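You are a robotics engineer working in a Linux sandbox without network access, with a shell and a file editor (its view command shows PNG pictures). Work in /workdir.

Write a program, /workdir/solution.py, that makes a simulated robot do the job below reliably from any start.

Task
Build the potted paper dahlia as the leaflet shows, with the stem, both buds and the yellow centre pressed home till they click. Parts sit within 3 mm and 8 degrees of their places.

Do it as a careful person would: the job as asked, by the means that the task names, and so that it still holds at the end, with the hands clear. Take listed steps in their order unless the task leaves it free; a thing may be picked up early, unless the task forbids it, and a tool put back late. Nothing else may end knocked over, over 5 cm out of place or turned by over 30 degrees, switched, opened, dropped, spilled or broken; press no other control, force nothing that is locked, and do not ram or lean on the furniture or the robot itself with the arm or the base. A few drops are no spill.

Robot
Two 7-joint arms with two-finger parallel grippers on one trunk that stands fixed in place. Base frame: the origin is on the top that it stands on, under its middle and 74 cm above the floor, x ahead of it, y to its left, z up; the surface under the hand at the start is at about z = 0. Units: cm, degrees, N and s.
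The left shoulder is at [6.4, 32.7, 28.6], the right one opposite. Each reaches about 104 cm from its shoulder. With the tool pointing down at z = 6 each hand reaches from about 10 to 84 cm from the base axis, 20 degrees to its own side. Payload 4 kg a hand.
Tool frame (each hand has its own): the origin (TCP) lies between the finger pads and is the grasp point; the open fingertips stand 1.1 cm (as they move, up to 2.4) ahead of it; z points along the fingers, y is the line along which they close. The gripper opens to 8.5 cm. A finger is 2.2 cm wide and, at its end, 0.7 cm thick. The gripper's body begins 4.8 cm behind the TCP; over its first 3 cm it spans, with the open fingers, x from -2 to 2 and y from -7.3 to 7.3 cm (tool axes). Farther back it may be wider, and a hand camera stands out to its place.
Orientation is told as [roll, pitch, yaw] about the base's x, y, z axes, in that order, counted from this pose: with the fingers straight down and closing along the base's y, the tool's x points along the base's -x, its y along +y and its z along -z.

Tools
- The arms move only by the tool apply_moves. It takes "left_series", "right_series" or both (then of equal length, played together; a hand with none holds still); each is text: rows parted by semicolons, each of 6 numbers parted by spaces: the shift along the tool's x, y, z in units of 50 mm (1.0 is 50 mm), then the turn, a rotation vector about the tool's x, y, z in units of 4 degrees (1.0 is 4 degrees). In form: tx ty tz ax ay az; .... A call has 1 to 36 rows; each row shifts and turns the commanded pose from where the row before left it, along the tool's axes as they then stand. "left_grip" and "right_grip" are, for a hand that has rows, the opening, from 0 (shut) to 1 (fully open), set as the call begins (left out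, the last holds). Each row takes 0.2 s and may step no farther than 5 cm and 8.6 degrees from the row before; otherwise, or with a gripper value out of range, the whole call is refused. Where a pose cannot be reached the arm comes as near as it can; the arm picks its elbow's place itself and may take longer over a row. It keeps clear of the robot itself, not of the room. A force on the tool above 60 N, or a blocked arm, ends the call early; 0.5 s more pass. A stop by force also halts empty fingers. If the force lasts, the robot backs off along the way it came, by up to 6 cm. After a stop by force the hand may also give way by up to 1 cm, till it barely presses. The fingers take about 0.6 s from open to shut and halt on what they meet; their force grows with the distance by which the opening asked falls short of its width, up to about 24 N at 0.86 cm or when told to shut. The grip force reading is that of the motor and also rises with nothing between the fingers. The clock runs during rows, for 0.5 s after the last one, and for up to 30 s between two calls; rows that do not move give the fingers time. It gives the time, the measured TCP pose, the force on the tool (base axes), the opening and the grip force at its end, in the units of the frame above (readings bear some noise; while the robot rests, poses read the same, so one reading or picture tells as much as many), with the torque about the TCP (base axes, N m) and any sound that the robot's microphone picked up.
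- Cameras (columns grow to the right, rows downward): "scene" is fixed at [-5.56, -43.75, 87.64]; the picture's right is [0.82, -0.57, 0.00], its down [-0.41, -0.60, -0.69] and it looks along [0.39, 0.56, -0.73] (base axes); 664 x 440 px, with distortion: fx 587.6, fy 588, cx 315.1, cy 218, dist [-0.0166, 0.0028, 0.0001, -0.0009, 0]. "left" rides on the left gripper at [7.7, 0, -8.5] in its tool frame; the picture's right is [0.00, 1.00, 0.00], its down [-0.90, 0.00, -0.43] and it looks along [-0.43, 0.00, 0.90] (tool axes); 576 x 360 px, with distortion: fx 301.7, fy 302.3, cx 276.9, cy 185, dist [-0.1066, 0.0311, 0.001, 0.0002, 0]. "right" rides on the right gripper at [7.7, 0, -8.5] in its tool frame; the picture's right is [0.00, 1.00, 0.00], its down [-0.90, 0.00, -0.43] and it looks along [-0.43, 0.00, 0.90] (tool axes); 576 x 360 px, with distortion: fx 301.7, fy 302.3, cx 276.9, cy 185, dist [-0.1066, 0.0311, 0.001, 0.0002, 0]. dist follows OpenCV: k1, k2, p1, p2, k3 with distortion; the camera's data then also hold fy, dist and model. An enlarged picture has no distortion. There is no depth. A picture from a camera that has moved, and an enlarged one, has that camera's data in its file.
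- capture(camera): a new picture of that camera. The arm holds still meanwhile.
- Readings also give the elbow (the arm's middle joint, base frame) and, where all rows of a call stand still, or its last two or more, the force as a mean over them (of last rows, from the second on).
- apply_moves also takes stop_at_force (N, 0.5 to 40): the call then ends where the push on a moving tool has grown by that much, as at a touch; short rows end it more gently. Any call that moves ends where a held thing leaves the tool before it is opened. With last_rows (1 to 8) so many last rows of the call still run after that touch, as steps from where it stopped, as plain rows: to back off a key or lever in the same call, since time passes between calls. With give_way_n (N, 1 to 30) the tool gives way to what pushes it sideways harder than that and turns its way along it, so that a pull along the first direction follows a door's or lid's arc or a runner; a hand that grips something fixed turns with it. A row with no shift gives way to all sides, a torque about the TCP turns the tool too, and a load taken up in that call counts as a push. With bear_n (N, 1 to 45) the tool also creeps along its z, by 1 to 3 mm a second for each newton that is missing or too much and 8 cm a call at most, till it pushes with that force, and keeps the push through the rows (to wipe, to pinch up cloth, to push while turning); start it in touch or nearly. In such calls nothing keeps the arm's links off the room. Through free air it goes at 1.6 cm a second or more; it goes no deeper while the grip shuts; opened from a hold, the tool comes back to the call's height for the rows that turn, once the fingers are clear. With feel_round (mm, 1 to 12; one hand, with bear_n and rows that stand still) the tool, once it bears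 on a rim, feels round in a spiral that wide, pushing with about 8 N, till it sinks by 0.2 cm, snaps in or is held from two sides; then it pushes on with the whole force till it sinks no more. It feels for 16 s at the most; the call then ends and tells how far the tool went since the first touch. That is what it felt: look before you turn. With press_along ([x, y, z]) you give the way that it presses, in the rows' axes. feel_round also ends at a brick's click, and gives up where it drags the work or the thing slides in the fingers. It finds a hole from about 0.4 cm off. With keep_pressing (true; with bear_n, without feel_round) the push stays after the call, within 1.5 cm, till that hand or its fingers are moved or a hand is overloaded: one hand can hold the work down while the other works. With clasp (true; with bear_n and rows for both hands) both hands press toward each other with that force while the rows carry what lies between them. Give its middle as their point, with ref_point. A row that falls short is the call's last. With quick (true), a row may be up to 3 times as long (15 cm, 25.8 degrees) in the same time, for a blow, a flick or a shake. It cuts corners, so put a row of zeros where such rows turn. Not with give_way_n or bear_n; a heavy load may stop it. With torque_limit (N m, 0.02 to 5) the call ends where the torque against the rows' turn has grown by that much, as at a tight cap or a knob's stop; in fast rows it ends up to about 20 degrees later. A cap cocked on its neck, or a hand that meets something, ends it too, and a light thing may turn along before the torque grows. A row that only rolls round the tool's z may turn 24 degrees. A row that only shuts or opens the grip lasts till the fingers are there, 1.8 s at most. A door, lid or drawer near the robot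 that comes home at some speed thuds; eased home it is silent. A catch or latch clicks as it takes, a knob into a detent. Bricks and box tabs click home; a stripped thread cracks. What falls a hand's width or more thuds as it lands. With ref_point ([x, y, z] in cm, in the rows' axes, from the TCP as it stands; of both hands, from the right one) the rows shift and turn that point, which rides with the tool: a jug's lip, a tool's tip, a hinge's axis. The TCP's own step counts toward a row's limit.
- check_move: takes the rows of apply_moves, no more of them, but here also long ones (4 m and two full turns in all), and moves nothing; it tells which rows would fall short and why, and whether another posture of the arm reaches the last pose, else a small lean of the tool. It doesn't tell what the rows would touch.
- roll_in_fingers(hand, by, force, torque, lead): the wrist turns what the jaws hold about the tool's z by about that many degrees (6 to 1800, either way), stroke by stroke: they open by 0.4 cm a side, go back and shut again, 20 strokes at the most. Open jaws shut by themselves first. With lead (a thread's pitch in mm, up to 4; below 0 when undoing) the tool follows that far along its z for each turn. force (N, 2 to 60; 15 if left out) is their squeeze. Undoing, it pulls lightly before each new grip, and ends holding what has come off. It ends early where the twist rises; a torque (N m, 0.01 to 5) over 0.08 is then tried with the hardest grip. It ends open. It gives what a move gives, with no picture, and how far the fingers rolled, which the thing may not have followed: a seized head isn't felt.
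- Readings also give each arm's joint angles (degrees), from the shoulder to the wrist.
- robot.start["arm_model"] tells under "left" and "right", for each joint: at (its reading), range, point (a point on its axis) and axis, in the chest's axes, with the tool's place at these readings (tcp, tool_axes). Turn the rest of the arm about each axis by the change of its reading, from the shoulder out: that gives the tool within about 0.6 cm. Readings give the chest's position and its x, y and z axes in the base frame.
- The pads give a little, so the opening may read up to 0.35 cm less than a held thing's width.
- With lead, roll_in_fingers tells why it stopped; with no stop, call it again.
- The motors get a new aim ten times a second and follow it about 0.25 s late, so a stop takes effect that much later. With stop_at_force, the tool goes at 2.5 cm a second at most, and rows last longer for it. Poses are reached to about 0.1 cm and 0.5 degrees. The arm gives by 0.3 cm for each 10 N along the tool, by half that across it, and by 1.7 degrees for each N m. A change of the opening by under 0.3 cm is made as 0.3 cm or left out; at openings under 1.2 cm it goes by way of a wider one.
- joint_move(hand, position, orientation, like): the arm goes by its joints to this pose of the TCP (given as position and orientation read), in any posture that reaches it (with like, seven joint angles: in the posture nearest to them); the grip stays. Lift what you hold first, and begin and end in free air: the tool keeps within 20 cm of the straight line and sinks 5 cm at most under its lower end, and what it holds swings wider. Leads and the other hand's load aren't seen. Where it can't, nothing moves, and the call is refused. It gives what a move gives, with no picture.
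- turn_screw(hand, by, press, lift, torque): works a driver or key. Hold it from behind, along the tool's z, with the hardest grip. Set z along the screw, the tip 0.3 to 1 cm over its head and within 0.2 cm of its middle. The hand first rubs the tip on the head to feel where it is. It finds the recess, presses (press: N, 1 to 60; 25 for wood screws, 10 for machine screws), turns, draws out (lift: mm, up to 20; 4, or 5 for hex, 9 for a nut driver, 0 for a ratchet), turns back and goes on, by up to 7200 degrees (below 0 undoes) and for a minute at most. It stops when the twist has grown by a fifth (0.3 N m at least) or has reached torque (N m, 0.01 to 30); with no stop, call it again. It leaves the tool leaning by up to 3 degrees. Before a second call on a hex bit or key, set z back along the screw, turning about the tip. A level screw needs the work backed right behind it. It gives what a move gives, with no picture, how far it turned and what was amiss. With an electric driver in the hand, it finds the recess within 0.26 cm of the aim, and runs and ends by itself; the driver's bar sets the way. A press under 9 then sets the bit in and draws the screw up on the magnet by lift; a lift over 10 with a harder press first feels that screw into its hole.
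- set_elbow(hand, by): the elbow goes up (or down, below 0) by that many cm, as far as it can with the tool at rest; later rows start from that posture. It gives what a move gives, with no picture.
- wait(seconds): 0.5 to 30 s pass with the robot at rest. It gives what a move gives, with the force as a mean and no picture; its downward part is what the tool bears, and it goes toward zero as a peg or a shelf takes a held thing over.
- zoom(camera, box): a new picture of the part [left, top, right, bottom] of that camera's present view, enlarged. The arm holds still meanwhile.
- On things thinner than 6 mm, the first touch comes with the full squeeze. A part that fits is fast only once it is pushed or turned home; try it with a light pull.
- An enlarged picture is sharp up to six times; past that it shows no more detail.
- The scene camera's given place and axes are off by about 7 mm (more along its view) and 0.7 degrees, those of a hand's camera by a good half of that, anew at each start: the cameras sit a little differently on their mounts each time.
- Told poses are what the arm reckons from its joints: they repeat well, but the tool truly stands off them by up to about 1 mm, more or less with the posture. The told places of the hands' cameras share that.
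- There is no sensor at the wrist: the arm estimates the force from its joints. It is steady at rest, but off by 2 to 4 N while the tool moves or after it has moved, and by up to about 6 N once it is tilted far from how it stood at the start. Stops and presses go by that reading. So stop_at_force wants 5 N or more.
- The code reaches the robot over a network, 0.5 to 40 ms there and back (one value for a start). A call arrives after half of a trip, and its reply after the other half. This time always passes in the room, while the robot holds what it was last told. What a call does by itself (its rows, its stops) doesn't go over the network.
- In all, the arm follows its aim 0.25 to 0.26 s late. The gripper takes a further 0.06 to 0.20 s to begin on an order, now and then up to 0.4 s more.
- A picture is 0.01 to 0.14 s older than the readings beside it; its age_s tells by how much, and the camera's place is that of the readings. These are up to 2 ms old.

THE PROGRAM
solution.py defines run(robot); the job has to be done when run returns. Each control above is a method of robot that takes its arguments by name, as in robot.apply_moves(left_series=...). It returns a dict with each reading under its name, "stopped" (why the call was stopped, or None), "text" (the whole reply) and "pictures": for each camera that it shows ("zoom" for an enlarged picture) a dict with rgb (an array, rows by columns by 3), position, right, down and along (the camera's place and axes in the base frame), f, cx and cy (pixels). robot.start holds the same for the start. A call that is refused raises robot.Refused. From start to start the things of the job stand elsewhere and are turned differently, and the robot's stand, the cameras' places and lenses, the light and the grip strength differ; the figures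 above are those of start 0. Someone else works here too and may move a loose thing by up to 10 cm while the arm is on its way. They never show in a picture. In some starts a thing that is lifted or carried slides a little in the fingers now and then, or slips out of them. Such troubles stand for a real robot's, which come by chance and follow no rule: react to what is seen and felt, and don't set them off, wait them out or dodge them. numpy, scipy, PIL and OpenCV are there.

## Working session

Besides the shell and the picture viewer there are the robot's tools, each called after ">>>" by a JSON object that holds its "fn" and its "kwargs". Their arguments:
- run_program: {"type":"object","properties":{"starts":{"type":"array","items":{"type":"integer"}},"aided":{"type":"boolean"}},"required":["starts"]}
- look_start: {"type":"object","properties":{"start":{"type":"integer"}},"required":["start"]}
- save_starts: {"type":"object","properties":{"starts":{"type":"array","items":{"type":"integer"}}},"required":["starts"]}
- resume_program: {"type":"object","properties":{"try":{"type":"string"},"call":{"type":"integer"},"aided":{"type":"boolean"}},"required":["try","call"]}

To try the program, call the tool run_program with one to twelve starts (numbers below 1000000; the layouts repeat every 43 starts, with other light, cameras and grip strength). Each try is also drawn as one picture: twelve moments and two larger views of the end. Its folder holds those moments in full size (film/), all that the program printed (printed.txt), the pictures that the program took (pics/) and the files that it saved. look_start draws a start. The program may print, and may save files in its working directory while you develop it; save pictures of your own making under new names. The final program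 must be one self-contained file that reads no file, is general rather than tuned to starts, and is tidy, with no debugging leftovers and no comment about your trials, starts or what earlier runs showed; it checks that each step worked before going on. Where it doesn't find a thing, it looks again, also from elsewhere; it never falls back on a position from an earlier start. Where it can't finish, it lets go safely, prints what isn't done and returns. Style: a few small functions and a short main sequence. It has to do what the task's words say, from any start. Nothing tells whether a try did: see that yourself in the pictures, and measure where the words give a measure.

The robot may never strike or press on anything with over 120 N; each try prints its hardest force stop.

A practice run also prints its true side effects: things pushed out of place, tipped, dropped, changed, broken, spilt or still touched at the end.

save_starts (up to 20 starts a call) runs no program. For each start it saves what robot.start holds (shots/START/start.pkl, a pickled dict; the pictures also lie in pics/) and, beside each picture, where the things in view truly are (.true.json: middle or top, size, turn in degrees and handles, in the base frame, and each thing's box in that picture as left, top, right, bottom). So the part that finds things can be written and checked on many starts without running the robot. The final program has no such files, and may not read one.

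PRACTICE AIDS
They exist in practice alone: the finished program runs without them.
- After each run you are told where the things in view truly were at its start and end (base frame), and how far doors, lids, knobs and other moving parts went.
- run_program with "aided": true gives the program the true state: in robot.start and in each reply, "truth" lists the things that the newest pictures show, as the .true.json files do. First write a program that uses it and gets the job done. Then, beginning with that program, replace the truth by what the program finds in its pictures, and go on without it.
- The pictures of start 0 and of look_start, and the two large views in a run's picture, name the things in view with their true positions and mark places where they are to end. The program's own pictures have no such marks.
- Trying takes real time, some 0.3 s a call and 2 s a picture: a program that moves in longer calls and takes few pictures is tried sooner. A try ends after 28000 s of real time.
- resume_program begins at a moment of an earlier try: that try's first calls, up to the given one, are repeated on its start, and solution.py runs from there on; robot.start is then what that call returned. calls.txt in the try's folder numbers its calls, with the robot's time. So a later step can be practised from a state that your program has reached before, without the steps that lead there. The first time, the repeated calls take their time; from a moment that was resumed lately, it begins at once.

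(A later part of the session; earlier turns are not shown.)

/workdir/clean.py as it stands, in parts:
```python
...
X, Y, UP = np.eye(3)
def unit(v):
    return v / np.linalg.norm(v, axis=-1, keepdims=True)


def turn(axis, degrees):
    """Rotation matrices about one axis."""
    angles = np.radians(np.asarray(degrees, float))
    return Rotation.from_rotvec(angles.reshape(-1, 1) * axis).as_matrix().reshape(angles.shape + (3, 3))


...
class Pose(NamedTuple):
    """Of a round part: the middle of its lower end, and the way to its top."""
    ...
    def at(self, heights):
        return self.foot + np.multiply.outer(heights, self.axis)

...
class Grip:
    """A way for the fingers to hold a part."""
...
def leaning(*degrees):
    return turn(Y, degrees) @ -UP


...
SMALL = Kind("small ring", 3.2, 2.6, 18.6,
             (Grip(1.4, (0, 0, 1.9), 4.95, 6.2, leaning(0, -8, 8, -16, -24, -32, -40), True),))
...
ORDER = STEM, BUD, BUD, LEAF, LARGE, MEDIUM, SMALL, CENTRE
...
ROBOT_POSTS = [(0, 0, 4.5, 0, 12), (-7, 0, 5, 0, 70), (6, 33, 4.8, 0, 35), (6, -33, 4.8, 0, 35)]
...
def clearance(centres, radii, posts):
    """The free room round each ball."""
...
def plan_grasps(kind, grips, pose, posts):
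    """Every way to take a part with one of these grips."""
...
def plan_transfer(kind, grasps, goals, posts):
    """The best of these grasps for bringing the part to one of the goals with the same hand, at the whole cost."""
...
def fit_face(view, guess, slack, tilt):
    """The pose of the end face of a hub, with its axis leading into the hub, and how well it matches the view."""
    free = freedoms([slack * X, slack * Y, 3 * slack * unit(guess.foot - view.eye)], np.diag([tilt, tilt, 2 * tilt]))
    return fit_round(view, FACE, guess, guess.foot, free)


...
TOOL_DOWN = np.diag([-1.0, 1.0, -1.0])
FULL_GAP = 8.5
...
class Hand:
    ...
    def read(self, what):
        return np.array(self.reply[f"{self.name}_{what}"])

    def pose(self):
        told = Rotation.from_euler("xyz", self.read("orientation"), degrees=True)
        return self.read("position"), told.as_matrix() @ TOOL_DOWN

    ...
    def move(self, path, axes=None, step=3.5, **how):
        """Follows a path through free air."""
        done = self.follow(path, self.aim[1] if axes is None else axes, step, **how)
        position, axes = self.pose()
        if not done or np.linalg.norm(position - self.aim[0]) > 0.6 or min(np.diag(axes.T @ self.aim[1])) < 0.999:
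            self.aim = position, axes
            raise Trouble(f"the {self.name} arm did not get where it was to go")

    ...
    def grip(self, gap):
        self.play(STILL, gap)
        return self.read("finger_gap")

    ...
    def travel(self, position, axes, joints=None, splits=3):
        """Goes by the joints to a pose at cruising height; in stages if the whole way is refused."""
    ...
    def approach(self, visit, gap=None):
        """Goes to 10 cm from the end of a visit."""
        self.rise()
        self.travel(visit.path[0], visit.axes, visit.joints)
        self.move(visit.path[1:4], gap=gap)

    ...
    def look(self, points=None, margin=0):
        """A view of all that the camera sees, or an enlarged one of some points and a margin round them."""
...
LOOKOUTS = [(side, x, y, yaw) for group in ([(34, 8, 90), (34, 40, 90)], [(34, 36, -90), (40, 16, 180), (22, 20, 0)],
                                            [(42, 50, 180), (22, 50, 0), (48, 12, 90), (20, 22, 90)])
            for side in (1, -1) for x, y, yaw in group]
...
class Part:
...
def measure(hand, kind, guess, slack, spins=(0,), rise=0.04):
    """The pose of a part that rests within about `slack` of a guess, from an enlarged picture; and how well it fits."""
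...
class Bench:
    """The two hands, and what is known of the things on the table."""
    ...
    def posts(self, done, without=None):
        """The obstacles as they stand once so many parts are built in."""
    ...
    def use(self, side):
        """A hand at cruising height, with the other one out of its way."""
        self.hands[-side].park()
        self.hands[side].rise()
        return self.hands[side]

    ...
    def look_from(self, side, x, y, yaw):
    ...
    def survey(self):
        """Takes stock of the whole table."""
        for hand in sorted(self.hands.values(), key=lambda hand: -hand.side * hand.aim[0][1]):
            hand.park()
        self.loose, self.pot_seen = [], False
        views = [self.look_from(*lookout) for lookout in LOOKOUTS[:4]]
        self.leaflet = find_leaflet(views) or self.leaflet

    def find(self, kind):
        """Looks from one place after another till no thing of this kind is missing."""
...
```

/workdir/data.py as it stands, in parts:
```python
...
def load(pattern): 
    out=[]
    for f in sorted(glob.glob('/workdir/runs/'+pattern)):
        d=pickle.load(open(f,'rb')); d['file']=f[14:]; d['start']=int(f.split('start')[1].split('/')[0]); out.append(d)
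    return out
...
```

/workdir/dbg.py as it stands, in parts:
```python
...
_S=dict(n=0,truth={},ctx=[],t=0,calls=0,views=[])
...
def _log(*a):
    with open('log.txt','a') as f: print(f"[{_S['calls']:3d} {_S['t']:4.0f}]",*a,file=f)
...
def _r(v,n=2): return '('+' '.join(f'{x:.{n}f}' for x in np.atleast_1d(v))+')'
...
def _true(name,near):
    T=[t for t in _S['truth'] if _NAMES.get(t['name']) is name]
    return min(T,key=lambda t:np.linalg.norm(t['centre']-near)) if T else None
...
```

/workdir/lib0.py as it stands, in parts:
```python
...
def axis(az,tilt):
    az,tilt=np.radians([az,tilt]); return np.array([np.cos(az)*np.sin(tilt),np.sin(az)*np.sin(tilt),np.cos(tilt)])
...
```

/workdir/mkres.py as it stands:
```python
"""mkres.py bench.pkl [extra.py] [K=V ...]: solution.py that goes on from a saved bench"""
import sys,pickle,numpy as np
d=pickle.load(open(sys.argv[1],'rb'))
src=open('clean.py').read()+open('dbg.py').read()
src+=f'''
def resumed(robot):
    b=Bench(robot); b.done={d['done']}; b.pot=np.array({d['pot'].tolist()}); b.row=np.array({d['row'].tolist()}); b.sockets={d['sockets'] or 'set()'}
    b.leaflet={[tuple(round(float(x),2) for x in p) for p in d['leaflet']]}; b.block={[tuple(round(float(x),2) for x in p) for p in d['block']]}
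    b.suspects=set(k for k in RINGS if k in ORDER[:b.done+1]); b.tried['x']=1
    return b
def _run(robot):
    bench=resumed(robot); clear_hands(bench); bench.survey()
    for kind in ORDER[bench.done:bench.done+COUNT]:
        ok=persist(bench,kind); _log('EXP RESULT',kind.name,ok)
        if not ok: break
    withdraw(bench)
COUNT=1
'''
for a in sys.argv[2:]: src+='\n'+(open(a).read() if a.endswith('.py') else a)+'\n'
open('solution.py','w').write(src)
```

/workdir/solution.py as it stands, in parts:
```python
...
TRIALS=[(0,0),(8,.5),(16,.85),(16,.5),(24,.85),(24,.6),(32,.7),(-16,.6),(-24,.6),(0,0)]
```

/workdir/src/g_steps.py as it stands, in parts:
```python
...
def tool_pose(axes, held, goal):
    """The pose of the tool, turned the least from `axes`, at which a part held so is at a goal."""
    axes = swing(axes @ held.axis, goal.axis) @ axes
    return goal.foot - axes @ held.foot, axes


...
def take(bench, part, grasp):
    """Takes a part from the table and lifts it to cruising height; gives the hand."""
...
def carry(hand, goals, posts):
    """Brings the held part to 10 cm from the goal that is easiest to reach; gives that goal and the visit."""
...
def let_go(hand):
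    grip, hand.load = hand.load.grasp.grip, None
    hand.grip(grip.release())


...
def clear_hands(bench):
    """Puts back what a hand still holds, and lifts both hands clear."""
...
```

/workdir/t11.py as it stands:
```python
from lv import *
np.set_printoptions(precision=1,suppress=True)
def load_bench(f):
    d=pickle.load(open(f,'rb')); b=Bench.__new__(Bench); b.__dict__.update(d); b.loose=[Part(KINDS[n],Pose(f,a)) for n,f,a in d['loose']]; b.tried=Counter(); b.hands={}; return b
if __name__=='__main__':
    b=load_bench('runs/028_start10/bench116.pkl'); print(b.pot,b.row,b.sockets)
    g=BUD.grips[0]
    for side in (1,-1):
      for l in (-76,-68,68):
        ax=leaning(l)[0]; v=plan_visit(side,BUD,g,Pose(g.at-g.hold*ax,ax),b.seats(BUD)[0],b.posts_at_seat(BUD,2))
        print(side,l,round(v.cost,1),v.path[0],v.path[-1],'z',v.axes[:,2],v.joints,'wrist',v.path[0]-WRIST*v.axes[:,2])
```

>>> {"fn": "resume_program", "kwargs": {"try": "050_start26", "call": 549, "aided": true}}

```text
start 26: the program ran to its end; ended at 1282 s after 86 calls; force stops 0; side effects: none; picture: runs/053_start26/film.png
truly, at the start (base frame, cm): plaster-filled pot middle [25.7, 9.4, 3.8], turned -72.0 degrees; leaf ring middle [16.4, 49.4, 0.7], turned -87.0 degrees; large petal ring middle [18.9, -10.9, 1.3], turned 19.0 degrees; medium petal ring middle [31.9, 26.2, 1.6], turned -105.0 degrees; small petal ring middle [13.0, 22.2, 1.6], turned -78.0 degrees; dahlia stem middle [35.7, -9.4, 8.6], turned -91.0 degrees; dahlia bud middle [39.7, 9.7, 0.8], turned 138.0 degrees; dahlia bud middle [36.6, -23.6, 0.8], turned -138.0 degrees; dahlia centre middle [46.4, 0.1, 1.0], turned -152.0 degrees; drilled block middle [35.7, -9.4, 1.4], turned -91.0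 degrees; leaflet middle [60.3, 4.8, 13.3], turned -92.0 degrees; dye tub middle [69.0, -21.0, 2.7], turned -80.0 degrees
truly, at the end (base frame, cm): plaster-filled pot middle [25.7, 9.4, 3.8], turned -72.0 degrees; leaf ring middle [35.2, 42.4, 0.7], turned -66.0 degrees; large petal ring middle [25.8, 9.3, 15.9], turned -23.0 degrees; medium petal ring middle [30.8, 0.6, 1.8], turned -3.0 degrees; small petal ring middle [13.0, 22.2, 1.6], turned -78.0 degrees; dahlia stem middle [25.7, 9.4, 13.3], turned -17.0 degrees; dahlia bud middle [24.8, 12.2, 8.8], turned 75.0 degrees; dahlia bud middle [26.7, 6.5, 8.8], turned -34.0 degrees; dahlia centre middle [41.2, -5.6, 1.0], turned -68.0 degrees; drilled block middle [36.0, -9.4, 1.4], turned -92.0 degrees; leaflet middle [60.3, 4.8, 13.3], turned -92.0 degrees
```

```bash
cd /workdir && grep -E "EXP|TAKE|TROUBLE|shut|FORCE|fallen.* q 0\.[1-9]" runs/053_start26/log.txt | sed 's/  */ /g' | cut -c1-160; echo; grep -E "EXP|IN PLACE|TROUBLE|leaf ring 0.2 " runs/050_start26/log.txt | sed 's/  */ /g' | cut -c1-160
```

```text
[ 9 1128] fallen v4 medium ring q 0.51 mid (30.77 -3.73 2.41) tilt 169 az 175 ERR (-0.23 0.07 -0.49) tilt 161 yaw -121.0
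[ 26 1158] EXP no grasp 0
[ 26 1158] TAKE medium ring 1 cost 4.5 width 1.8 lean -172 (29.9 -3.6 6.1)
[ 35 1181] left {'stop_at_force': 6} (29.59 -3.49 6.27) F (0 2 2) gap 2.4 heard None | stopped in row 9 (left hand): FORCE
[ 37 1183] shut gap 0.0 force 20.1 at (29.64 -3.51 6.58) F (0 2 10)
[ 37 1183] TROUBLE take the fingers missed the medium ring
[ 37 1183] EXP failed 8 0.5 the fingers missed the medium ring
[ 39 1188] TAKE medium ring -1 cost 1.2 width 1.8 lean -164 (29.9 -3.6 6.2)
[ 48 1218] right {'stop_at_force': 6} (29.56 -3.53 6.35) F (1 1 2) gap 2.36 heard None | stopped in row 9 (right hand): FORCE
[ 50 1220] shut gap 1.8 force 30.0 at (29.61 -3.45 6.44) F (0 0 8)
[ 53 1224] EXP lifted 16 0.85 gap 1.8 held (0.83 0.06 2.05) v20 162
[ 54 1225] EXP failed 16 0.85 the medium ring slipped out of the fingers
[ 56 1228] TAKE medium ring -1 cost 0.8 width 1.8 lean -164 (30.2 -3.8 6.1)
[ 59 1232] TROUBLE take the medium ring is no longer where it was
[ 59 1232] EXP failed 16 0.5 the medium ring is no longer where it was
[ 61 1236] TAKE medium ring -1 cost 0.0 width 1.8 lean -156 (30.2 -3.8 6.2)
[ 64 1240] TROUBLE take the medium ring is no longer where it was
[ 64 1240] EXP failed 24 0.85 the medium ring is no longer where it was
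[ 66 1243] TAKE medium ring -1 cost 0.0 width 1.8 lean -156 (30.4 -3.9 6.2)
[ 69 1247] TROUBLE take the medium ring is no longer where it was
[ 69 1247] EXP failed 24 0.6 the medium ring is no longer where it was
[ 71 1251] TAKE medium ring -1 cost 0.0 width 1.8 lean -148 (30.5 -4.1 6.2)
[ 74 1255] TROUBLE take the medium ring is no longer where it was
[ 74 1255] EXP failed 32 0.7 the medium ring is no longer where it was
[ 76 1258] TAKE medium ring -1 cost 4.8 width 1.8 lean 164 (30.1 -3.7 6.1)
[ 79 1271] TROUBLE take the medium ring is no longer where it was
[ 79 1271] EXP failed -16 0.6 the medium ring is no longer where it was
[ 81 1275] TAKE medium ring -1 cost 1.6 width 1.8 lean 156 (30.4 -3.8 6.2)
[ 84 1279] TROUBLE take the medium ring is no longer where it was
[ 84 1279] EXP failed -24 0.6 the medium ring is no longer where it was
[ 86 1282] EXP no grasp 0

[ 56 82] TROUBLE take the centre is no longer where it was
[129 215] EXP RESULT stem True
[159 276] EXP RESULT bud True
[189 339] EXP RESULT bud True
[207 373] EXP dropped leaf ring off 5.0 h 4.4
[207 373] TROUBLE build_in dropped on purpose
[235 438] measure v111 left leaf ring 0.2 q 0.16 mid (25.77 9.93 15.01) tilt 0 az -180 ERR (-9.63 -8.27 13.71) tilt 174 yaw 11.0
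[236 440] IN PLACE None
[308 603] TROUBLE build_in no hand can bring the leaf ring to its place
[338 663] TROUBLE take the leaf ring slipped out of the fingers
[369 728] TROUBLE take the fingers missed the leaf ring
[405 802] TROUBLE carry the leaf ring slipped out of the fingers
[457 916] EXP RESULT leaf ring True
[487 990] EXP RESULT large ring True
[505 1031] EXP dropped medium ring off 7.8 h 5.6
[505 1031] TROUBLE build_in dropped on purpose
[549 1119] TROUBLE build_in no hand can bring the medium ring to its place
[575 1178] TROUBLE take the fingers missed the medium ring
[605 1248] TROUBLE take the medium ring slipped out of the fingers
[632 1311] TROUBLE take the fingers missed the medium ring
[669 1395] TROUBLE put_down the medium ring slipped out of the fingers
[669 1395] EXP RESULT medium ring False
```

```bash
cd /workdir && cat > x12.py <<'E'
def stub(lean,depth=0.25,x=0.85):
    tips=np.sign(lean)*x*X+(0,0,2.37)
    return Grip(0,tips+depth*leaning(lean),1.8,2.35,-leaning(lean),sink=0.5)
def refind(bench,kind):
    bench.loose=[p for p in bench.loose if p.kind is not kind]
    for lo in LOOKOUTS:
        v=bench.look_from(*lo); t=_true(kind,np.zeros(3))
        if t and t['tilt'] in (180,179): 
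            bench.loose=[p for p in bench.loose if p.kind is not kind]+[Part(kind,Pose(t['centre']*(X+Y)+(kind.length-.1)*UP,-UP))]
        if any(p.kind is kind for p in bench.loose): return [p for p in bench.loose if p.kind is kind][0]
def _run(robot):
    bench=resumed(robot); clear_hands(bench); kind=KIND; bench.done=ORDER.index(kind); bench.survey()
    for lean,x in TRIALS:
        try:
            part=refind(bench,kind)
            if part.pose.axis[2]>0: _log('EXP upright'); break
            g=min(plan_grasps(kind,(stub(lean,x=x),),part.pose,bench.posts(bench.done,part)),key=by_cost,default=None)
            if g is None: _log('EXP no grasp',lean); continue
            hand=take(bench,part,g); hand.look(hand.aim[0]+2*hand.aim[1][:,2],2.5); _log('EXP lifted',lean,x,'gap',hand.read('finger_gap'),'held',_r(hand.load.held.foot),f"v{_S['n']}",_true(kind,hand.aim[0])['tilt'])
            spot=Pose(np.array([*SPOT,kind.length+.5]),-UP); goal,visit=carry(hand,[spot],[]); hand.move(tool_pose(hand.aim[1],hand.load.held,spot)[0],step=1.5); let_go(hand); hand.move(visit.path[3::-1],gap=FULL_GAP)
        except Trouble as t:
            _log('EXP failed',lean,x,t); clear_hands(bench)
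E
python mkres.py runs/050_start26/bench549.pkl x12.py "KIND=MEDIUM; SPOT=(38,24); TRIALS=[(16,.85),(16,.85),(0,0),(8,.5),(16,.85),(16,.5),(24,.85),(24,.6),(32,.7),(-16,.6),(-24,.6),(0,0)]"
```

```text
(no output)
```

>>> {"fn": "resume_program", "kwargs": {"try": "050_start26", "call": 549, "aided": true}}

```text
start 26: the program ran to its end; ended at 1228 s after 52 calls; force stops 0; side effects: none; picture: runs/054_start26/film.png
truly, at the start (base frame, cm): plaster-filled pot middle [25.7, 9.4, 3.8], turned -72.0 degrees; leaf ring middle [16.4, 49.4, 0.7], turned -87.0 degrees; large petal ring middle [18.9, -10.9, 1.3], turned 19.0 degrees; medium petal ring middle [31.9, 26.2, 1.6], turned -105.0 degrees; small petal ring middle [13.0, 22.2, 1.6], turned -78.0 degrees; dahlia stem middle [35.7, -9.4, 8.6], turned -91.0 degrees; dahlia bud middle [39.7, 9.7, 0.8], turned 138.0 degrees; dahlia bud middle [36.6, -23.6, 0.8], turned -138.0 degrees; dahlia centre middle [46.4, 0.1, 1.0], turned -152.0 degrees; drilled block middle [35.7, -9.4, 1.4], turned -91.0 degrees; leaflet middle [60.3, 4.8, 13.3], turned -92.0 degrees; dye tub middle [69.0, -21.0, 2.7], turned -80.0 degrees
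truly, at the end (base frame, cm): plaster-filled pot middle [25.7, 9.4, 3.8], turned -72.0 degrees; leaf ring middle [35.2, 42.4, 0.7], turned -69.0 degrees; large petal ring middle [25.8, 9.3, 15.9], turned -23.0 degrees; medium petal ring middle [39.4, 35.5, 1.6], turned -93.0 degrees; small petal ring middle [13.0, 22.2, 1.6], turned -78.0 degrees; dahlia stem middle [25.7, 9.4, 13.3], turned -17.0 degrees; dahlia bud middle [24.8, 12.2, 8.8], turned 75.0 degrees; dahlia bud middle [26.7, 6.5, 8.8], turned -34.0 degrees; dahlia centre middle [41.2, -5.6, 1.0], turned -68.0 degrees; leaflet middle [60.3, 4.8, 13.3], turned -92.0 degrees; drilled block middle [35.9, -9.4, 1.4], turned -92.0 degrees
```

```bash
cd /workdir && grep -E "EXP|shut|FORCE|Error" runs/054_start26/log.txt | sed "s/  */ /g; s/{'stop_at_force': 6}//; s/heard None.*//" | cut -c1-160
```

```text
[ 39 1195] right  (29.49 -3.52 6.35) F (1 0 2) gap 2.36 
[ 41 1196] shut gap 1.8 force 29.2 at (29.52 -3.45 6.45) F (-1 -1 8)
[ 44 1200] EXP lifted 16 0.85 gap 1.8 held (0.81 0.04 2.09) v20 162
[ 46 1205] EXP failed 16 0.85 the medium ring slipped out of the fingers
[ 52 1228] EXP upright
```

```bash
cd /workdir && cat > x13.py <<'E'
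# make a ring lie upside down on open table; then try stub grips
def stub(lean,x,frail):
    tips=np.sign(lean)*x*X+(0,0,2.37)
    return Grip(0,tips+.25*leaning(lean),1.8,2.35,-leaning(lean),frail,sink=0.5)
def refind(bench,kind,near):
    bench.loose=[p for p in bench.loose if p.kind is not kind]
    h=bench.use(1); h.travel(np.r_[near[:2],36.],turn(UP,60)@TOOL_DOWN); h.grip(FULL_GAP); h.look(); t=_true(kind,near)
    if t['tilt']>90:
        face,q=fit_face(h.look(t['centre']+UP,3),Pose(t['centre']*(X+Y)+kind.length*UP,-UP),.4,5); pose=Pose(face.foot,face.axis)
    else: pose,q=measure(h,kind,Pose(t['centre']*(X+Y),UP),.4)
    bench.loose.append(Part(kind,pose)); return bench.loose[-1],t['tilt']
def flip(bench,part):
    global measure
    kind=part.kind; posts=bench.posts(0,part)
    g=min(plan_grasps(kind,kind.grips,part.pose,posts),key=by_cost); h=bench.use(g.visit.side); h.approach(g.visit,3); part.pose=measure(h,kind,part.pose,.3)[0]
    end=kind.grips[0].hold; grip=Grip(end,.85*X+(0,0,2.37)+.5*leaning(36),1.8,2.5,leaning(36),sink=.5)
    spots=[Pose(np.array([*SPOT,kind.radius+1.2]),turn(UP,a)@turn(Y,90+26)@UP) for a in range(0,360,45)]
    g=plan_transfer(kind,plan_grasps(kind,(grip,),part.pose,posts),spots,posts)
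    m=measure; measure=lambda h,k,p,s:(p,1)
    try: h=take(bench,part,g)
    finally: measure=m
    spot,v=carry(h,spots,posts); h.move(v.path[4:],step=1.5); let_go(h); h.move(h.aim[0]+8*unit(spot.axis*(X+Y))+2*UP,step=1.5); h.move(h.aim[0]+12*UP)
def _run(robot):
    global SPOT
    bench=Bench(robot); bench.survey(); kind=KIND; bench.find(kind); part=[p for p in bench.loose if p.kind is kind][0]
    places=np.stack(np.meshgrid(np.arange(25,48,3.),np.arange(-39,40,3.),0),-1).reshape(-1,3)
    SPOT=places[clearance(places+UP,0,[(x,y,r,0,30) for x,y,r,_,_ in bench.posts(0,part)]+ROBOT_POSTS).argmax()][:2]; _log('EXP spot',SPOT); near=part.pose.foot
    for lean,x,frail in TRIALS:
        try:
            part,tilt=refind(bench,kind,near)
            if tilt<90: flip(bench,part); near=np.r_[SPOT,0]; part,tilt=refind(bench,kind,near); _log('EXP flipped',tilt)
            if tilt<90: continue
            near=part.pose.foot
            g=min(plan_grasps(kind,(stub(lean,x,frail),),part.pose,bench.posts(0,part)),key=by_cost,default=None)
            if g is None: _log('EXP no grasp',lean); continue
            g=g._replace(visit=g.visit._replace(path=np.r_[[g.visit.path[4]]*4,g.visit.path[4:]]),cost=0) if 0 else g
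            hand=take(bench,part,g._replace()); _log('EXP lifted',lean,x,frail,'gap',hand.read('finger_gap'),'F',hand.read('finger_force'),'held',_r(hand.load.held.foot))
            hand.move(g.visit.path[1:5]); A=hand.aim[1]
            for i in range(3): hand.move(hand.aim[0]+3*UP); hand.move(hand.aim[0]-3*UP); robot.wait(seconds=3)
            hand.move(g.visit.path[5]+.5*UP,step=1.5); _log('EXP HELD',lean,x,frail,'gap',hand.read('finger_gap')); let_go(hand); hand.move(g.visit.path[3::-1],gap=FULL_GAP)
        except Trouble as t:
            _log('EXP FAILED',lean,x,frail,t); clear_hands(bench)
E
cat clean.py dbg.py x13.py > solution.py; echo "KIND=MEDIUM; TRIALS=[(l,x,f) for l,x in [(0,0),(16,.85),(16,.5),(32,.85),(32,.5),(-24,.6)] for f in (False,True)]" >> solution.py
```

```text
(no output)
```

>>> {"fn": "run_program", "kwargs": {"starts": [0,2], "aided": true}}

```text
start 0: the program ran to its end; ended at 165 s after 162 calls; force stops 0; side effects: none; picture: runs/055_start0/film.png
truly, at the start (base frame, cm): plaster-filled pot middle [41.1, 15.5, 3.8], turned -81.0 degrees; leaf ring middle [14.5, 50.9, 0.7], turned 18.0 degrees; large petal ring middle [25.0, -5.3, 1.3], turned -87.0 degrees; medium petal ring middle [45.7, 30.7, 1.6], turned -83.0 degrees; small petal ring middle [29.4, 26.1, 1.6], turned 118.0 degrees; dahlia stem middle [48.8, -11.9, 8.6], turned -81.0 degrees; dahlia bud middle [17.6, 8.4, 0.8], turned -126.0 degrees; dahlia bud middle [41.4, -23.4, 0.8], turned -40.0 degrees; dahlia centre middle [53.3, 4.4, 1.0], turned -155.0 degrees; drilled block middle [48.8, -11.9, 1.4], turned -81.0 degrees; leaflet middle [68.5, 19.8, 13.3], turned -84.0 degrees; dye tub middle [74.0, -21.0, 2.7], turned -80.0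 degrees; dye tub middle [72.0, -26.5, 2.7], turned -115.0 degrees
truly, at the end (base frame, cm): plaster-filled pot middle [41.1, 15.5, 3.8], turned -81.0 degrees; leaf ring middle [14.5, 50.9, 0.7], turned 18.0 degrees; large petal ring middle [25.0, -5.3, 1.3], turned -87.0 degrees; medium petal ring middle [23.9, -40.6, 1.6], turned 61.0 degrees; small petal ring middle [29.4, 26.1, 1.6], turned 118.0 degrees; dahlia stem middle [48.8, -11.9, 8.6], turned -81.0 degrees; dahlia bud middle [41.4, -23.4, 0.8], turned -40.0 degrees; dahlia centre middle [53.3, 4.4, 1.0], turned -155.0 degrees

start 2: the program ran to its end; ended at 187 s after 168 calls; force stops 0; side effects: none; picture: runs/055_start2/film.png
truly, at the start (base frame, cm): plaster-filled pot middle [16.7, 15.0, 3.8], turned 77.0 degrees; leaf ring middle [23.8, 39.9, 0.7], turned -85.0 degrees; large petal ring middle [18.3, -20.1, 1.3], turned 6.0 degrees; medium petal ring middle [31.6, 8.3, 1.6], turned -11.0 degrees; small petal ring middle [39.7, 23.3, 1.6], turned 160.0 degrees; dahlia stem middle [39.1, -18.2, 8.6], turned -78.0 degrees; dahlia bud middle [30.7, -6.5, 0.8], turned -47.0 degrees; dahlia bud middle [45.5, 5.0, 0.8], turned -49.0 degrees; drilled block middle [39.1, -18.2, 1.4], turned -78.0 degrees; leaflet middle [64.1, 9.8, 13.3], turned -83.0 degrees; ribbon reel middle [58.5, 56.5, 1.1], turned -90.0 degrees; ribbon reel middle [56.5, 63.5, 1.1], turned -90.0 degrees; ribbon reel middle [51.0, 69.0, 1.1], turned -90.0 degrees; crepe fold middle [67.0, 55.0, 1.8], turned -89.0 degrees; ribbon reel middle [58.0, 70.0, 1.1], turned -90.0 degrees; crepe fold middle [67.0, 55.0, 0.6], turned -94.0 degrees
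truly, at the end (base frame, cm): leaf ring middle [23.8, 39.9, 0.7], turned -85.0 degrees; medium petal ring middle [31.3, -29.1, 1.6], turned -13.0 degrees; small petal ring middle [39.7, 23.3, 1.6], turned 160.0 degrees; dahlia bud middle [45.5, 5.0, 0.8], turned -49.0 degrees
```

```bash
cd /workdir && for s in 0 2; do grep -E "EXP|Error" runs/055_start$s/log.txt | sed "s/  */ /g; s/{'stop_at_force': 6}//; s/heard None.*//" | cut -c1-160; done
```

```text
[ 51 66] EXP spot [ 28. -39.]
[ 85 139] EXP FAILED 0 0 False the left arm is stuck: it found no way there; nothing moved
[ 92 142] EXP FAILED 0 0 True the left arm is stuck: it found no way there; nothing moved
[ 99 144] EXP FAILED 16 0.85 False the left arm is stuck: it found no way there; nothing moved
[106 146] EXP FAILED 16 0.85 True the left arm is stuck: it found no way there; nothing moved
[113 149] EXP FAILED 16 0.5 False the left arm is stuck: it found no way there; nothing moved
[120 151] EXP FAILED 16 0.5 True the left arm is stuck: it found no way there; nothing moved
[127 153] EXP FAILED 32 0.85 False the left arm is stuck: it found no way there; nothing moved
[134 155] EXP FAILED 32 0.85 True the left arm is stuck: it found no way there; nothing moved
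[141 158] EXP FAILED 32 0.5 False the left arm is stuck: it found no way there; nothing moved
[148 160] EXP FAILED 32 0.5 True the left arm is stuck: it found no way there; nothing moved
[155 162] EXP FAILED -24 0.6 False the left arm is stuck: it found no way there; nothing moved
[162 164] EXP FAILED -24 0.6 True the left arm is stuck: it found no way there; nothing moved
[ 57 78] EXP spot [ 31. -39.]
[ 91 157] EXP FAILED 0 0 False the left arm is stuck: it found no way there; nothing moved
[ 98 163] EXP FAILED 0 0 True the left arm is stuck: it found no way there; nothing moved
[105 166] EXP FAILED 16 0.85 False the left arm is stuck: it found no way there; nothing moved
[112 168] EXP FAILED 16 0.85 True the left arm is stuck: it found no way there; nothing moved
[119 171] EXP FAILED 16 0.5 False the left arm is stuck: it found no way there; nothing moved
[126 173] EXP FAILED 16 0.5 True the left arm is stuck: it found no way there; nothing moved
[133 175] EXP FAILED 32 0.85 False the left arm is stuck: it found no way there; nothing moved
[140 178] EXP FAILED 32 0.85 True the left arm is stuck: it found no way there; nothing moved
[147 180] EXP FAILED 32 0.5 False the left arm is stuck: it found no way there; nothing moved
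[154 182] EXP FAILED 32 0.5 True the left arm is stuck: it found no way there; nothing moved
[161 185] EXP FAILED -24 0.6 False the left arm is stuck: it found no way there; nothing moved
[168 187] EXP FAILED -24 0.6 True the left arm is stuck: it found no way there; nothing moved
```

```bash
cd /workdir && sed -i 's/h=bench.use(1); h.travel(np.r_\[near\[:2\],36.\],turn(UP,60)@TOOL_DOWN)/s=1 if near[1]>0 else -1; h=bench.use(s); h.travel(np.r_[near[:2],36.],turn(UP,60*s)@TOOL_DOWN)/' x13.py && cat clean.py dbg.py x13.py > solution.py; echo "KIND=MEDIUM; TRIALS=[(l,x,f) for l,x in [(0,0),(16,.85),(16,.5),(32,.85),(32,.5),(-24,.6)] for f in (False,True)]" >> solution.py
```

```text
(no output)
```

>>> {"fn": "run_program", "kwargs": {"starts": [0,2], "aided": true}}

```text
start 0: the program ran to its end; ended at 832 s after 350 calls; force stops 0; side effects: none; picture: runs/056_start0/film.png
truly, at the start (base frame, cm): plaster-filled pot middle [41.1, 15.5, 3.8], turned -81.0 degrees; leaf ring middle [14.5, 50.9, 0.7], turned 18.0 degrees; large petal ring middle [25.0, -5.3, 1.3], turned -87.0 degrees; medium petal ring middle [45.7, 30.7, 1.6], turned -83.0 degrees; small petal ring middle [29.4, 26.1, 1.6], turned 118.0 degrees; dahlia stem middle [48.8, -11.9, 8.6], turned -81.0 degrees; dahlia bud middle [17.6, 8.4, 0.8], turned -126.0 degrees; dahlia bud middle [41.4, -23.4, 0.8], turned -40.0 degrees; dahlia centre middle [53.3, 4.4, 1.0], turned -155.0 degrees; drilled block middle [48.8, -11.9, 1.4], turned -81.0 degrees; leaflet middle [68.5, 19.8, 13.3], turned -84.0 degrees; dye tub middle [74.0, -21.0, 2.7], turned -80.0 degrees; dye tub middle [72.0, -26.5, 2.7], turned -115.0 degrees
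truly, at the end (base frame, cm): plaster-filled pot middle [41.1, 15.5, 3.8], turned -81.0 degrees; leaf ring middle [14.5, 50.9, 0.7], turned 18.0 degrees; large petal ring middle [25.0, -5.3, 1.3], turned -87.0 degrees; medium petal ring middle [28.8, -25.7, 1.6], turned -94.0 degrees; small petal ring middle [29.4, 26.1, 1.6], turned 118.0 degrees; dahlia stem middle [48.8, -11.9, 8.6], turned -81.0 degrees; dahlia bud middle [41.4, -23.4, 0.8], turned -40.0 degrees; dahlia centre middle [53.3, 4.4, 1.0], turned -155.0 degrees; drilled block middle [48.8, -11.9, 1.4], turned -81.0 degrees

start 2: the program ran to its end; ended at 783 s after 398 calls; force stops 0; side effects: none; picture: runs/056_start2/film.png
truly, at the start (base frame, cm): plaster-filled pot middle [16.7, 15.0, 3.8], turned 77.0 degrees; leaf ring middle [23.8, 39.9, 0.7], turned -85.0 degrees; large petal ring middle [18.3, -20.1, 1.3], turned 6.0 degrees; medium petal ring middle [31.6, 8.3, 1.6], turned -11.0 degrees; small petal ring middle [39.7, 23.3, 1.6], turned 160.0 degrees; dahlia stem middle [39.1, -18.2, 8.6], turned -78.0 degrees; dahlia bud middle [30.7, -6.5, 0.8], turned -47.0 degrees; dahlia bud middle [45.5, 5.0, 0.8], turned -49.0 degrees; drilled block middle [39.1, -18.2, 1.4], turned -78.0 degrees; leaflet middle [64.1, 9.8, 13.3], turned -83.0 degrees; ribbon reel middle [58.5, 56.5, 1.1], turned -90.0 degrees; ribbon reel middle [56.5, 63.5, 1.1], turned -90.0 degrees; ribbon reel middle [51.0, 69.0, 1.1], turned -90.0 degrees; crepe fold middle [67.0, 55.0, 1.8], turned -89.0 degrees; ribbon reel middle [58.0, 70.0, 1.1], turned -90.0 degrees; crepe fold middle [67.0, 55.0, 0.6], turned -94.0 degrees
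truly, at the end (base frame, cm): leaf ring middle [23.8, 39.9, 0.7], turned -85.0 degrees; medium petal ring middle [31.9, -20.3, 1.6], turned -29.0 degrees; small petal ring middle [39.7, 23.3, 1.6], turned 160.0 degrees; dahlia bud middle [45.5, 5.0, 0.8], turned -49.0 degrees
```

```bash
cd /workdir && for s in 0 2; do grep -E "EXP|Error" runs/056_start$s/log.txt | sed "s/  */ /g; s/{'stop_at_force': 6}//; s/heard None.*//" | cut -c1-160; done
```

```text
[ 49 68] EXP spot [ 28. -39.]
[ 70 122] EXP FAILED 0 0 False the medium ring slipped out of the fingers
[103 197] EXP flipped 180
[117 233] EXP lifted 0 0 True gap 1.8 F 13.8 held (0.15 0.06 2.15)
[128 252] EXP HELD 0 0 True gap 1.8
[148 311] EXP FAILED 16 0.85 False the medium ring slipped out of the fingers
[166 362] EXP FAILED 16 0.85 True the medium ring slipped out of the fingers
[185 417] EXP FAILED 16 0.5 False the fingers missed the medium ring
[205 471] EXP FAILED 16 0.5 True the medium ring slipped out of the fingers
[225 528] EXP lifted 32 0.85 False gap 1.65 F 18.6 held (0.89 -0.05 2.16)
[236 546] EXP HELD 32 0.85 False gap 1.65
[258 604] EXP lifted 32 0.85 True gap 1.68 F 14.4 held (0.88 -0.02 2.10)
[269 623] EXP HELD 32 0.85 True gap 1.68
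[288 676] EXP FAILED 32 0.5 False the fingers missed the medium ring
[309 731] EXP FAILED 32 0.5 True the medium ring slipped out of the fingers
[330 784] EXP FAILED -24 0.6 False the medium ring slipped out of the fingers
[348 828] EXP FAILED -24 0.6 True the medium ring slipped out of the fingers
[ 56 80] EXP spot [ 31. -39.]
[ 90 168] EXP flipped 180
[103 194] EXP FAILED 0 0 False the medium ring slipped out of the fingers
[124 242] EXP lifted 0 0 True gap 1.8 F 27.1 held (-0.03 -0.06 2.10)
[135 261] EXP HELD 0 0 True gap 1.8
[155 306] EXP lifted 16 0.85 False gap 1.64 F 35.9 held (0.80 0.12 2.16)
[166 325] EXP HELD 16 0.85 False gap 1.64
[187 368] EXP lifted 16 0.85 True gap 1.64 F 17.7 held (0.81 0.15 2.21)
[198 387] EXP HELD 16 0.85 True gap 1.64
[219 428] EXP lifted 16 0.5 False gap 1.64 F 35.9 held (0.37 0.14 2.22)
[230 447] EXP HELD 16 0.5 False gap 1.64
[252 490] EXP lifted 16 0.5 True gap 1.64 F 22.1 held (0.46 0.11 2.22)
[263 509] EXP HELD 16 0.5 True gap 1.64
[282 546] EXP FAILED 32 0.85 False the fingers missed the medium ring
[303 587] EXP FAILED 32 0.85 True the medium ring slipped out of the fingers
[322 623] EXP FAILED 32 0.5 False the fingers missed the medium ring
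[343 663] EXP FAILED 32 0.5 True the fingers missed the medium ring
[364 710] EXP lifted -24 0.6 False gap 1.64 F 36.1 held (-0.51 -0.19 2.28)
[375 729] EXP HELD -24 0.6 False gap 1.64
[397 781] EXP FAILED -24 0.6 True the medium ring slipped out of the fingers
```

```bash
cd /workdir && for s in 0 2; do sed -n '/EXP flipped/,$p' runs/056_start$s/log.txt | grep -E "EXP (l|F)|FORCE|shut|squeezed|ring 0.15|left the" | sed -E "s/  */ /g; s/\{'stop_at_force': 6\}//; s/heard None.*(FORCE|left the tool)/\1/; s/measure v[0-9]+ \w+ medium ring 0.15//; s/^\[[ 0-9]*\]//; s/the medium ring//; s/yaw.*//" | cut -c1-130 | head -48; done
```

```text
  q 0.42 mid (28.65 -29.04 1.56) tilt 180 az 120 ERR (-0.05 -0.04 -0.04) tilt 180 
 squeezed gap 1.8 force 14.3
 EXP lifted 0 0 True gap 1.8 F 13.8 held (0.15 0.06 2.15)
  q 0.42 mid (28.48 -28.87 1.73) tilt 177 az -102 ERR (-0.02 0.03 0.13) tilt 180 
 shut gap 1.8 force 23.9 at (28.42 -29.33 5.50) F (-1 3 4)
 left {} (26.52 -25.49 39.08) F (0 0 -0) gap 0.0 heard thud | stopped in row 11 (left hand): the held thing left the tool
 EXP FAILED 16 0.85 False  slipped out of the fingers
  q 0.43 mid (30.64 -27.68 1.58) tilt 176 az -99 ERR (0.04 0.22 -0.02) tilt 180 
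 squeezed gap 1.77 force 13.8
 left {} (30.63 -27.92 8.12) F (-1 1 -2) gap 1.08 left the tool
 EXP FAILED 16 0.85 True  slipped out of the fingers
  q 0.42 mid (30.84 -27.72 1.70) tilt 175 az -91 ERR (0.04 0.28 0.10) tilt 180 
 left  (30.96 -27.96 5.32) F (-1 1 2) gap 2.4 FORCE
 left {} (31.09 -28.06 5.69) F (-1 0 1) gap 0.0 left the tool
 shut gap 0.0 force 8.1 at (31.09 -28.06 5.69) F (-1 0 1)
 EXP FAILED 16 0.5 False the fingers missed 
  q 0.43 mid (30.84 -27.77 1.74) tilt 175 az -96 ERR (0.14 0.33 0.14) tilt 180 
 squeezed gap 1.71 force 14.3
 left {} (30.72 -27.82 7.29) F (-0 -0 -2) gap 1.05 left the tool
 EXP FAILED 16 0.5 True  slipped out of the fingers
  q 0.43 mid (30.73 -27.90 1.60) tilt 177 az -95 ERR (0.03 0.30 -0.00) tilt 180 
 shut gap 1.68 force 20.3 at (30.86 -27.73 5.52) F (-2 -0 9)
 EXP lifted 32 0.85 False gap 1.65 F 18.6 held (0.89 -0.05 2.16)
  q 0.42 mid (30.40 -27.57 1.70) tilt 177 az -99 ERR (0.10 0.23 0.10) tilt 180 
 left  (30.53 -27.33 5.37) F (-3 -0 0) gap 2.4 FORCE
 squeezed gap 1.68 force 14.0
 EXP lifted 32 0.85 True gap 1.68 F 14.4 held (0.88 -0.02 2.10)
  q 0.42 mid (30.22 -27.06 1.58) tilt 177 az -120 ERR (0.12 0.24 -0.02) tilt 180 
 left  (30.62 -26.50 5.34) F (-1 0 0) gap 2.31 FORCE
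 shut gap 0.0 force 14.4 at (30.67 -26.51 5.69) F (-2 3 7)
 EXP FAILED 32 0.5 False the fingers missed 
  q 0.42 mid (30.11 -27.28 1.55) tilt 177 az -98 ERR (0.11 0.22 -0.05) tilt 180 
 left  (30.38 -26.61 5.34) F (0 -1 1) gap 2.4 FORCE
 squeezed gap 1.53 force 8.6
 left {} (30.29 -26.59 8.02) F (-1 1 -1) gap 1.08 left the tool
 EXP FAILED 32 0.5 True  slipped out of the fingers
  q 0.55 mid (29.93 -27.63 1.70) tilt 177 az 31 ERR (0.03 -0.03 0.10) tilt 180 
 left  (29.72 -27.46 5.44) F (-0 -1 2) gap 2.4 FORCE
 shut gap 1.68 force 23.8 at (29.70 -27.56 5.55) F (-1 -0 4)
 left {} (29.08 -25.76 38.94) F (-2 0 -1) gap 0.0 heard thud | stopped in row 11 (left hand): the held thing left the tool
 EXP FAILED -24 0.6 False  slipped out of the fingers
  q 0.55 mid (28.77 -25.52 1.62) tilt 177 az 23 ERR (0.07 0.08 0.02) tilt 180 
 squeezed gap 1.68 force 11.2
 left {} (28.54 -25.29 7.81) F (1 -2 0) gap 1.08 left the tool
 EXP FAILED -24 0.6 True  slipped out of the fingers
  q 0.43 mid (31.56 -28.69 1.64) tilt 180 az -77 ERR (-0.04 0.01 0.04) tilt 180 
 shut gap 1.71 force 30.9 at (31.58 -28.73 5.36) F (-0 0 6)
 left {} (30.62 -26.82 21.33) F (1 1 1) gap 0.0 left the tool
 EXP FAILED 0 0 False  slipped out of the fingers
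  q 0.42 mid (32.37 -25.86 1.64) tilt 179 az 60 ERR (-0.13 -0.06 0.04) tilt 180 
 squeezed gap 1.8 force 27.6
 EXP lifted 0 0 True gap 1.8 F 27.1 held (-0.03 -0.06 2.10)
  q 0.46 mid (31.95 -25.61 1.67) tilt 175 az 19 ERR (-0.25 -0.01 0.07) tilt 180 
 shut gap 1.67 force 35.6 at (32.42 -25.62 5.54) F (-3 2 8)
 EXP lifted 16 0.85 False gap 1.64 F 35.9 held (0.80 0.12 2.16)
  q 0.46 mid (31.62 -25.50 1.63) tilt 175 az 17 ERR (-0.28 0.00 0.03) tilt 180 
 squeezed gap 1.64 force 17.7
 EXP lifted 16 0.85 True gap 1.64 F 17.7 held (0.81 0.15 2.21)
  q 0.46 mid (31.45 -25.38 1.62) tilt 176 az 18 ERR (-0.25 0.02 0.02) tilt 180 
 left  (31.44 -25.37 5.34) F (-1 0 2) gap 2.39 FORCE
 shut gap 1.64 force 35.5 at (31.46 -25.44 5.46) F (-2 0 6)
 EXP lifted 16 0.5 False gap 1.64 F 35.9 held (0.37 0.14 2.22)
  q 0.45 mid (31.39 -25.07 1.63) tilt 176 az 21 ERR (-0.31 0.03 0.03) tilt 180 
 left  (31.53 -25.00 5.30) F (0 0 1) gap 2.33 FORCE
 squeezed gap 1.64 force 22.2
 EXP lifted 16 0.5 True gap 1.64 F 22.1 held (0.46 0.11 2.22)
  q 0.44 mid (31.28 -24.78 1.43) tilt 177 az 31 ERR (-0.12 0.02 -0.17) tilt 180 
 left  (30.86 -24.58 5.44) F (-3 1 2) gap 2.36 FORCE
 shut gap 0.0 force 28.4 at (30.82 -24.70 5.75) F (-4 3 8)
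 EXP FAILED 32 0.85 False the fingers missed 
  q 0.44 mid (31.37 -25.09 1.53) tilt 177 az 18 ERR (-0.13 0.01 -0.07) tilt 180 
 left  (30.98 -24.94 5.43) F (-2 1 2) gap 2.39 FORCE
 squeezed gap 1.43 force 7.9
 left {} (30.90 -24.79 8.79) F (-2 1 1) gap 1.12 left the tool
 EXP FAILED 32 0.85 True  slipped out of the fingers
  q 0.46 mid (31.67 -25.30 1.47) tilt 178 az 26 ERR (-0.03 0.00 -0.13) tilt 180 
 left  (31.02 -25.07 5.38) F (-1 1 2) gap 2.45 FORCE
 shut gap 0.0 force 25.6 at (30.91 -25.15 5.63) F (-2 2 8)
 EXP FAILED 32 0.5 False the fingers missed 
  q 0.45 mid (32.14 -25.75 1.51) tilt 177 az 23 ERR (-0.16 0.05 -0.09) tilt 180 
 left  (31.52 -25.52 5.37) F (-2 2 2) gap 2.39 FORCE
 left {} (31.34 -25.70 5.69) F (-2 3 1) gap 0.87 left the tool
 squeezed gap 0.87 force 0.1
 EXP FAILED 32 0.5 True the fingers missed 
  q 0.54 mid (32.39 -26.10 1.66) tilt 178 az 43 ERR (-0.11 -0.00 0.06) tilt 180 
 left  (32.13 -26.02 5.41) F (-1 1 2) gap 2.36 FORCE
 shut gap 1.64 force 35.4 at (32.05 -26.18 5.57) F (-2 0 7)
 EXP lifted -24 0.6 False gap 1.64 F 36.1 held (-0.51 -0.19 2.28)
  q 0.54 mid (32.09 -25.95 1.65) tilt 177 az 35 ERR (-0.21 -0.05 0.05) tilt 180 
 left  (31.79 -25.86 5.38) F (-1 1 3) gap 2.36 FORCE
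 squeezed gap 1.64 force 17.7
 left {} (31.20 -24.64 32.38) F (-1 -1 1) gap 1.05 heard thud | stopped in row 9 (left hand): the held thing left the tool
 EXP FAILED -24 0.6 True  slipped out of the fingers
```

```bash
cd /workdir && sed -n '/EXP flipped/,/EXP FAILED/p' runs/056_start2/log.txt | cut -c1-220;  sed -n '/EXP flipped/,/EXP lifted/p' runs/056_start0/log.txt | cut -c1-220
```

```text
[ 90  168] EXP flipped 180
[ 90  168] TAKE medium ring 1 cost 0.2 width 1.8 lean 180 (31.5 -28.5 5.4)
[ 95  184] measure v49 left medium ring 0.3 q 0.50 mid (31.56 -28.73 1.69) tilt 179 az -36 ERR (-0.04 -0.03 0.09) tilt 180 yaw -15.0
[ 97  185] measure v50 left medium ring 0.15 q 0.43 mid (31.56 -28.69 1.64) tilt 180 az -77 ERR (-0.04 0.01 0.04) tilt 180 yaw -15.0
[101  191]    shut gap 1.71 force 30.9 at (31.58 -28.73 5.36) F (-0 0 6)
[103  194]     left {} (30.62 -26.82 21.33) F (1 1 1) gap 0.0 heard None | stopped in row 5 (left hand): the held thing left the tool
[103  194] TROUBLE take the medium ring slipped out of the fingers
[103  194] EXP FAILED 0 0 False the medium ring slipped out of the fingers
[103  197] EXP flipped 180
[103  197] TAKE medium ring 1 cost 0.3 width 1.8 lean 180 (28.4 -29.0 5.6)
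[108  219] measure v45 left medium ring 0.3 q 0.51 mid (28.68 -29.04 1.69) tilt 178 az 99 ERR (-0.02 -0.04 0.09) tilt 180 yaw 35.0
[110  221] measure v46 left medium ring 0.15 q 0.42 mid (28.65 -29.04 1.56) tilt 180 az 120 ERR (-0.05 -0.04 -0.04) tilt 180 yaw 35.0
[115  229]    squeezed gap 1.8 force 14.3
[117  233] EXP lifted 0 0 True gap 1.8 F 13.8 held (0.15 0.06 2.15)
```

```bash
cd /workdir && sed -n '/EXP dropped medium/,$p' runs/050_start30/log.txt | grep -E "fallen.* q 0\.[1-9]|TROUBLE|IN PLACE|ring 0.2" | sed 's/  */ /g' | cut -c1-150 | head -12; echo; grep -E "small ring" runs/050_start0/log.txt | sed -n '/ 4[7-9][0-9] \|\[4[7-9]/,$p' | grep -Ev "q -|q 0.0" | sed 's/  */ /g' | cut -c1-150 | head -8; cat > t38.py <<'E'
from t11 import *
for f in ('runs/050_start18/bench400.pkl','runs/050_start34/bench415.pkl'):
    b=load_bench(f); part=[p for p in b.loose if p.kind is SMALL][0]; print(f,b.pot,part.pose,np.linalg.norm((part.pose.at(1.6)-b.pot)[:2]))
    for l in range(-130,131,10):
        g=Grip(2.2,(0,0,1.5),4.95,5.8,leaning(l),True); G=list(plan_grasps(SMALL,(g,),part.pose,b.posts(b.done,part)))
        if G: print('  lean',l,[round(x.cost,1) for x in G])
E
python t38.py
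```

```text
[280 555] TROUBLE build_in dropped on purpose
[299 617] measure v103 left medium ring 0.2 q 0.20 mid (37.59 7.78 18.80) tilt 0 az -180 ERR (0.19 -1.22 -3.00) tilt 59 yaw -157.0
[300 619] IN PLACE None
[348 783] TROUBLE build_in the medium ring is nowhere to be seen
[365 834] measure v136 left medium ring 0.2 q 0.19 mid (37.58 7.78 18.83) tilt 0 az -180 ERR (0.18 -1.22 -2.97) tilt 59 yaw -157.0
[366 835] IN PLACE None
[413 998] TROUBLE build_in the medium ring is nowhere to be seen
[429 1049] measure v167 left medium ring 0.2 q 0.20 mid (37.58 7.77 18.87) tilt 0 az -180 ERR (0.18 -1.23 -2.93) tilt 59 yaw -157.0
[430 1050] IN PLACE None
[478 1214] TROUBLE build_in the medium ring is nowhere to be seen
[494 1263] measure v199 left medium ring 0.2 q 0.19 mid (37.59 7.83 18.89) tilt 0 az -180 ERR (0.19 -1.17 -2.91) tilt 59 yaw -157.0
[495 1265] IN PLACE None

[480 993] measure v154 left small ring 0.5 q 0.19 mid (34.32 4.23 1.60) tilt 0 az -180 ERR (-0.38 -0.47 -0.10) tilt 48 yaw 137.0
[487 1006] measure v157 right small ring 0.5 q 0.20 mid (34.30 4.71 1.60) tilt 0 az -180 ERR (-0.40 0.01 -0.10) tilt 48 yaw 137.0
[488 1006] measure v158 right small ring 0.5 q 0.10 mid (33.26 6.48 1.60) tilt 0 az -180 ERR (-1.44 1.78 -0.10) tilt 48 yaw 137.0
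[496 1030] measure v162 left small ring 0.5 q 0.29 mid (34.76 4.45 1.60) tilt 0 az -180 ERR (0.06 -0.25 -0.10) tilt 48 yaw 137.0
[496 1030] TAKE small ring 1 cost 7.1 width 4.95 lean -32 (34.1 3.7 3.0)
[499 1039] measure v163 left small ring 0.3 q 0.17 mid (34.41 4.39 1.60) tilt 0 az -180 ERR (-0.29 -0.31 -0.10) tilt 48 yaw 137.0
[499 1039] TROUBLE take the small ring is no longer where it was
[506 1063] measure v165 left small ring 0.5 q 0.19 mid (34.32 4.22 1.60) tilt 0 az -180 ERR (-0.38 -0.48 -0.10) tilt 48 yaw 137.0
runs/050_start18/bench400.pkl [32.7  8.1  0. ] Pose(foot=array([24.6, 17.8,  0.7]), axis=array([0.7, 0. , 0.7])) 11.962154290649115
  lean -40 [np.float64(12.4)]
  lean 40 [np.float64(9.5)]
  lean 50 [np.float64(10.2)]
  lean 70 [np.float64(4.0)]
runs/050_start34/bench415.pkl [36.2  9.1  0. ] Pose(foot=array([30.2, 12.3,  0.4]), axis=array([-0.4, -0.2,  0.9])) 7.154991232131908
```

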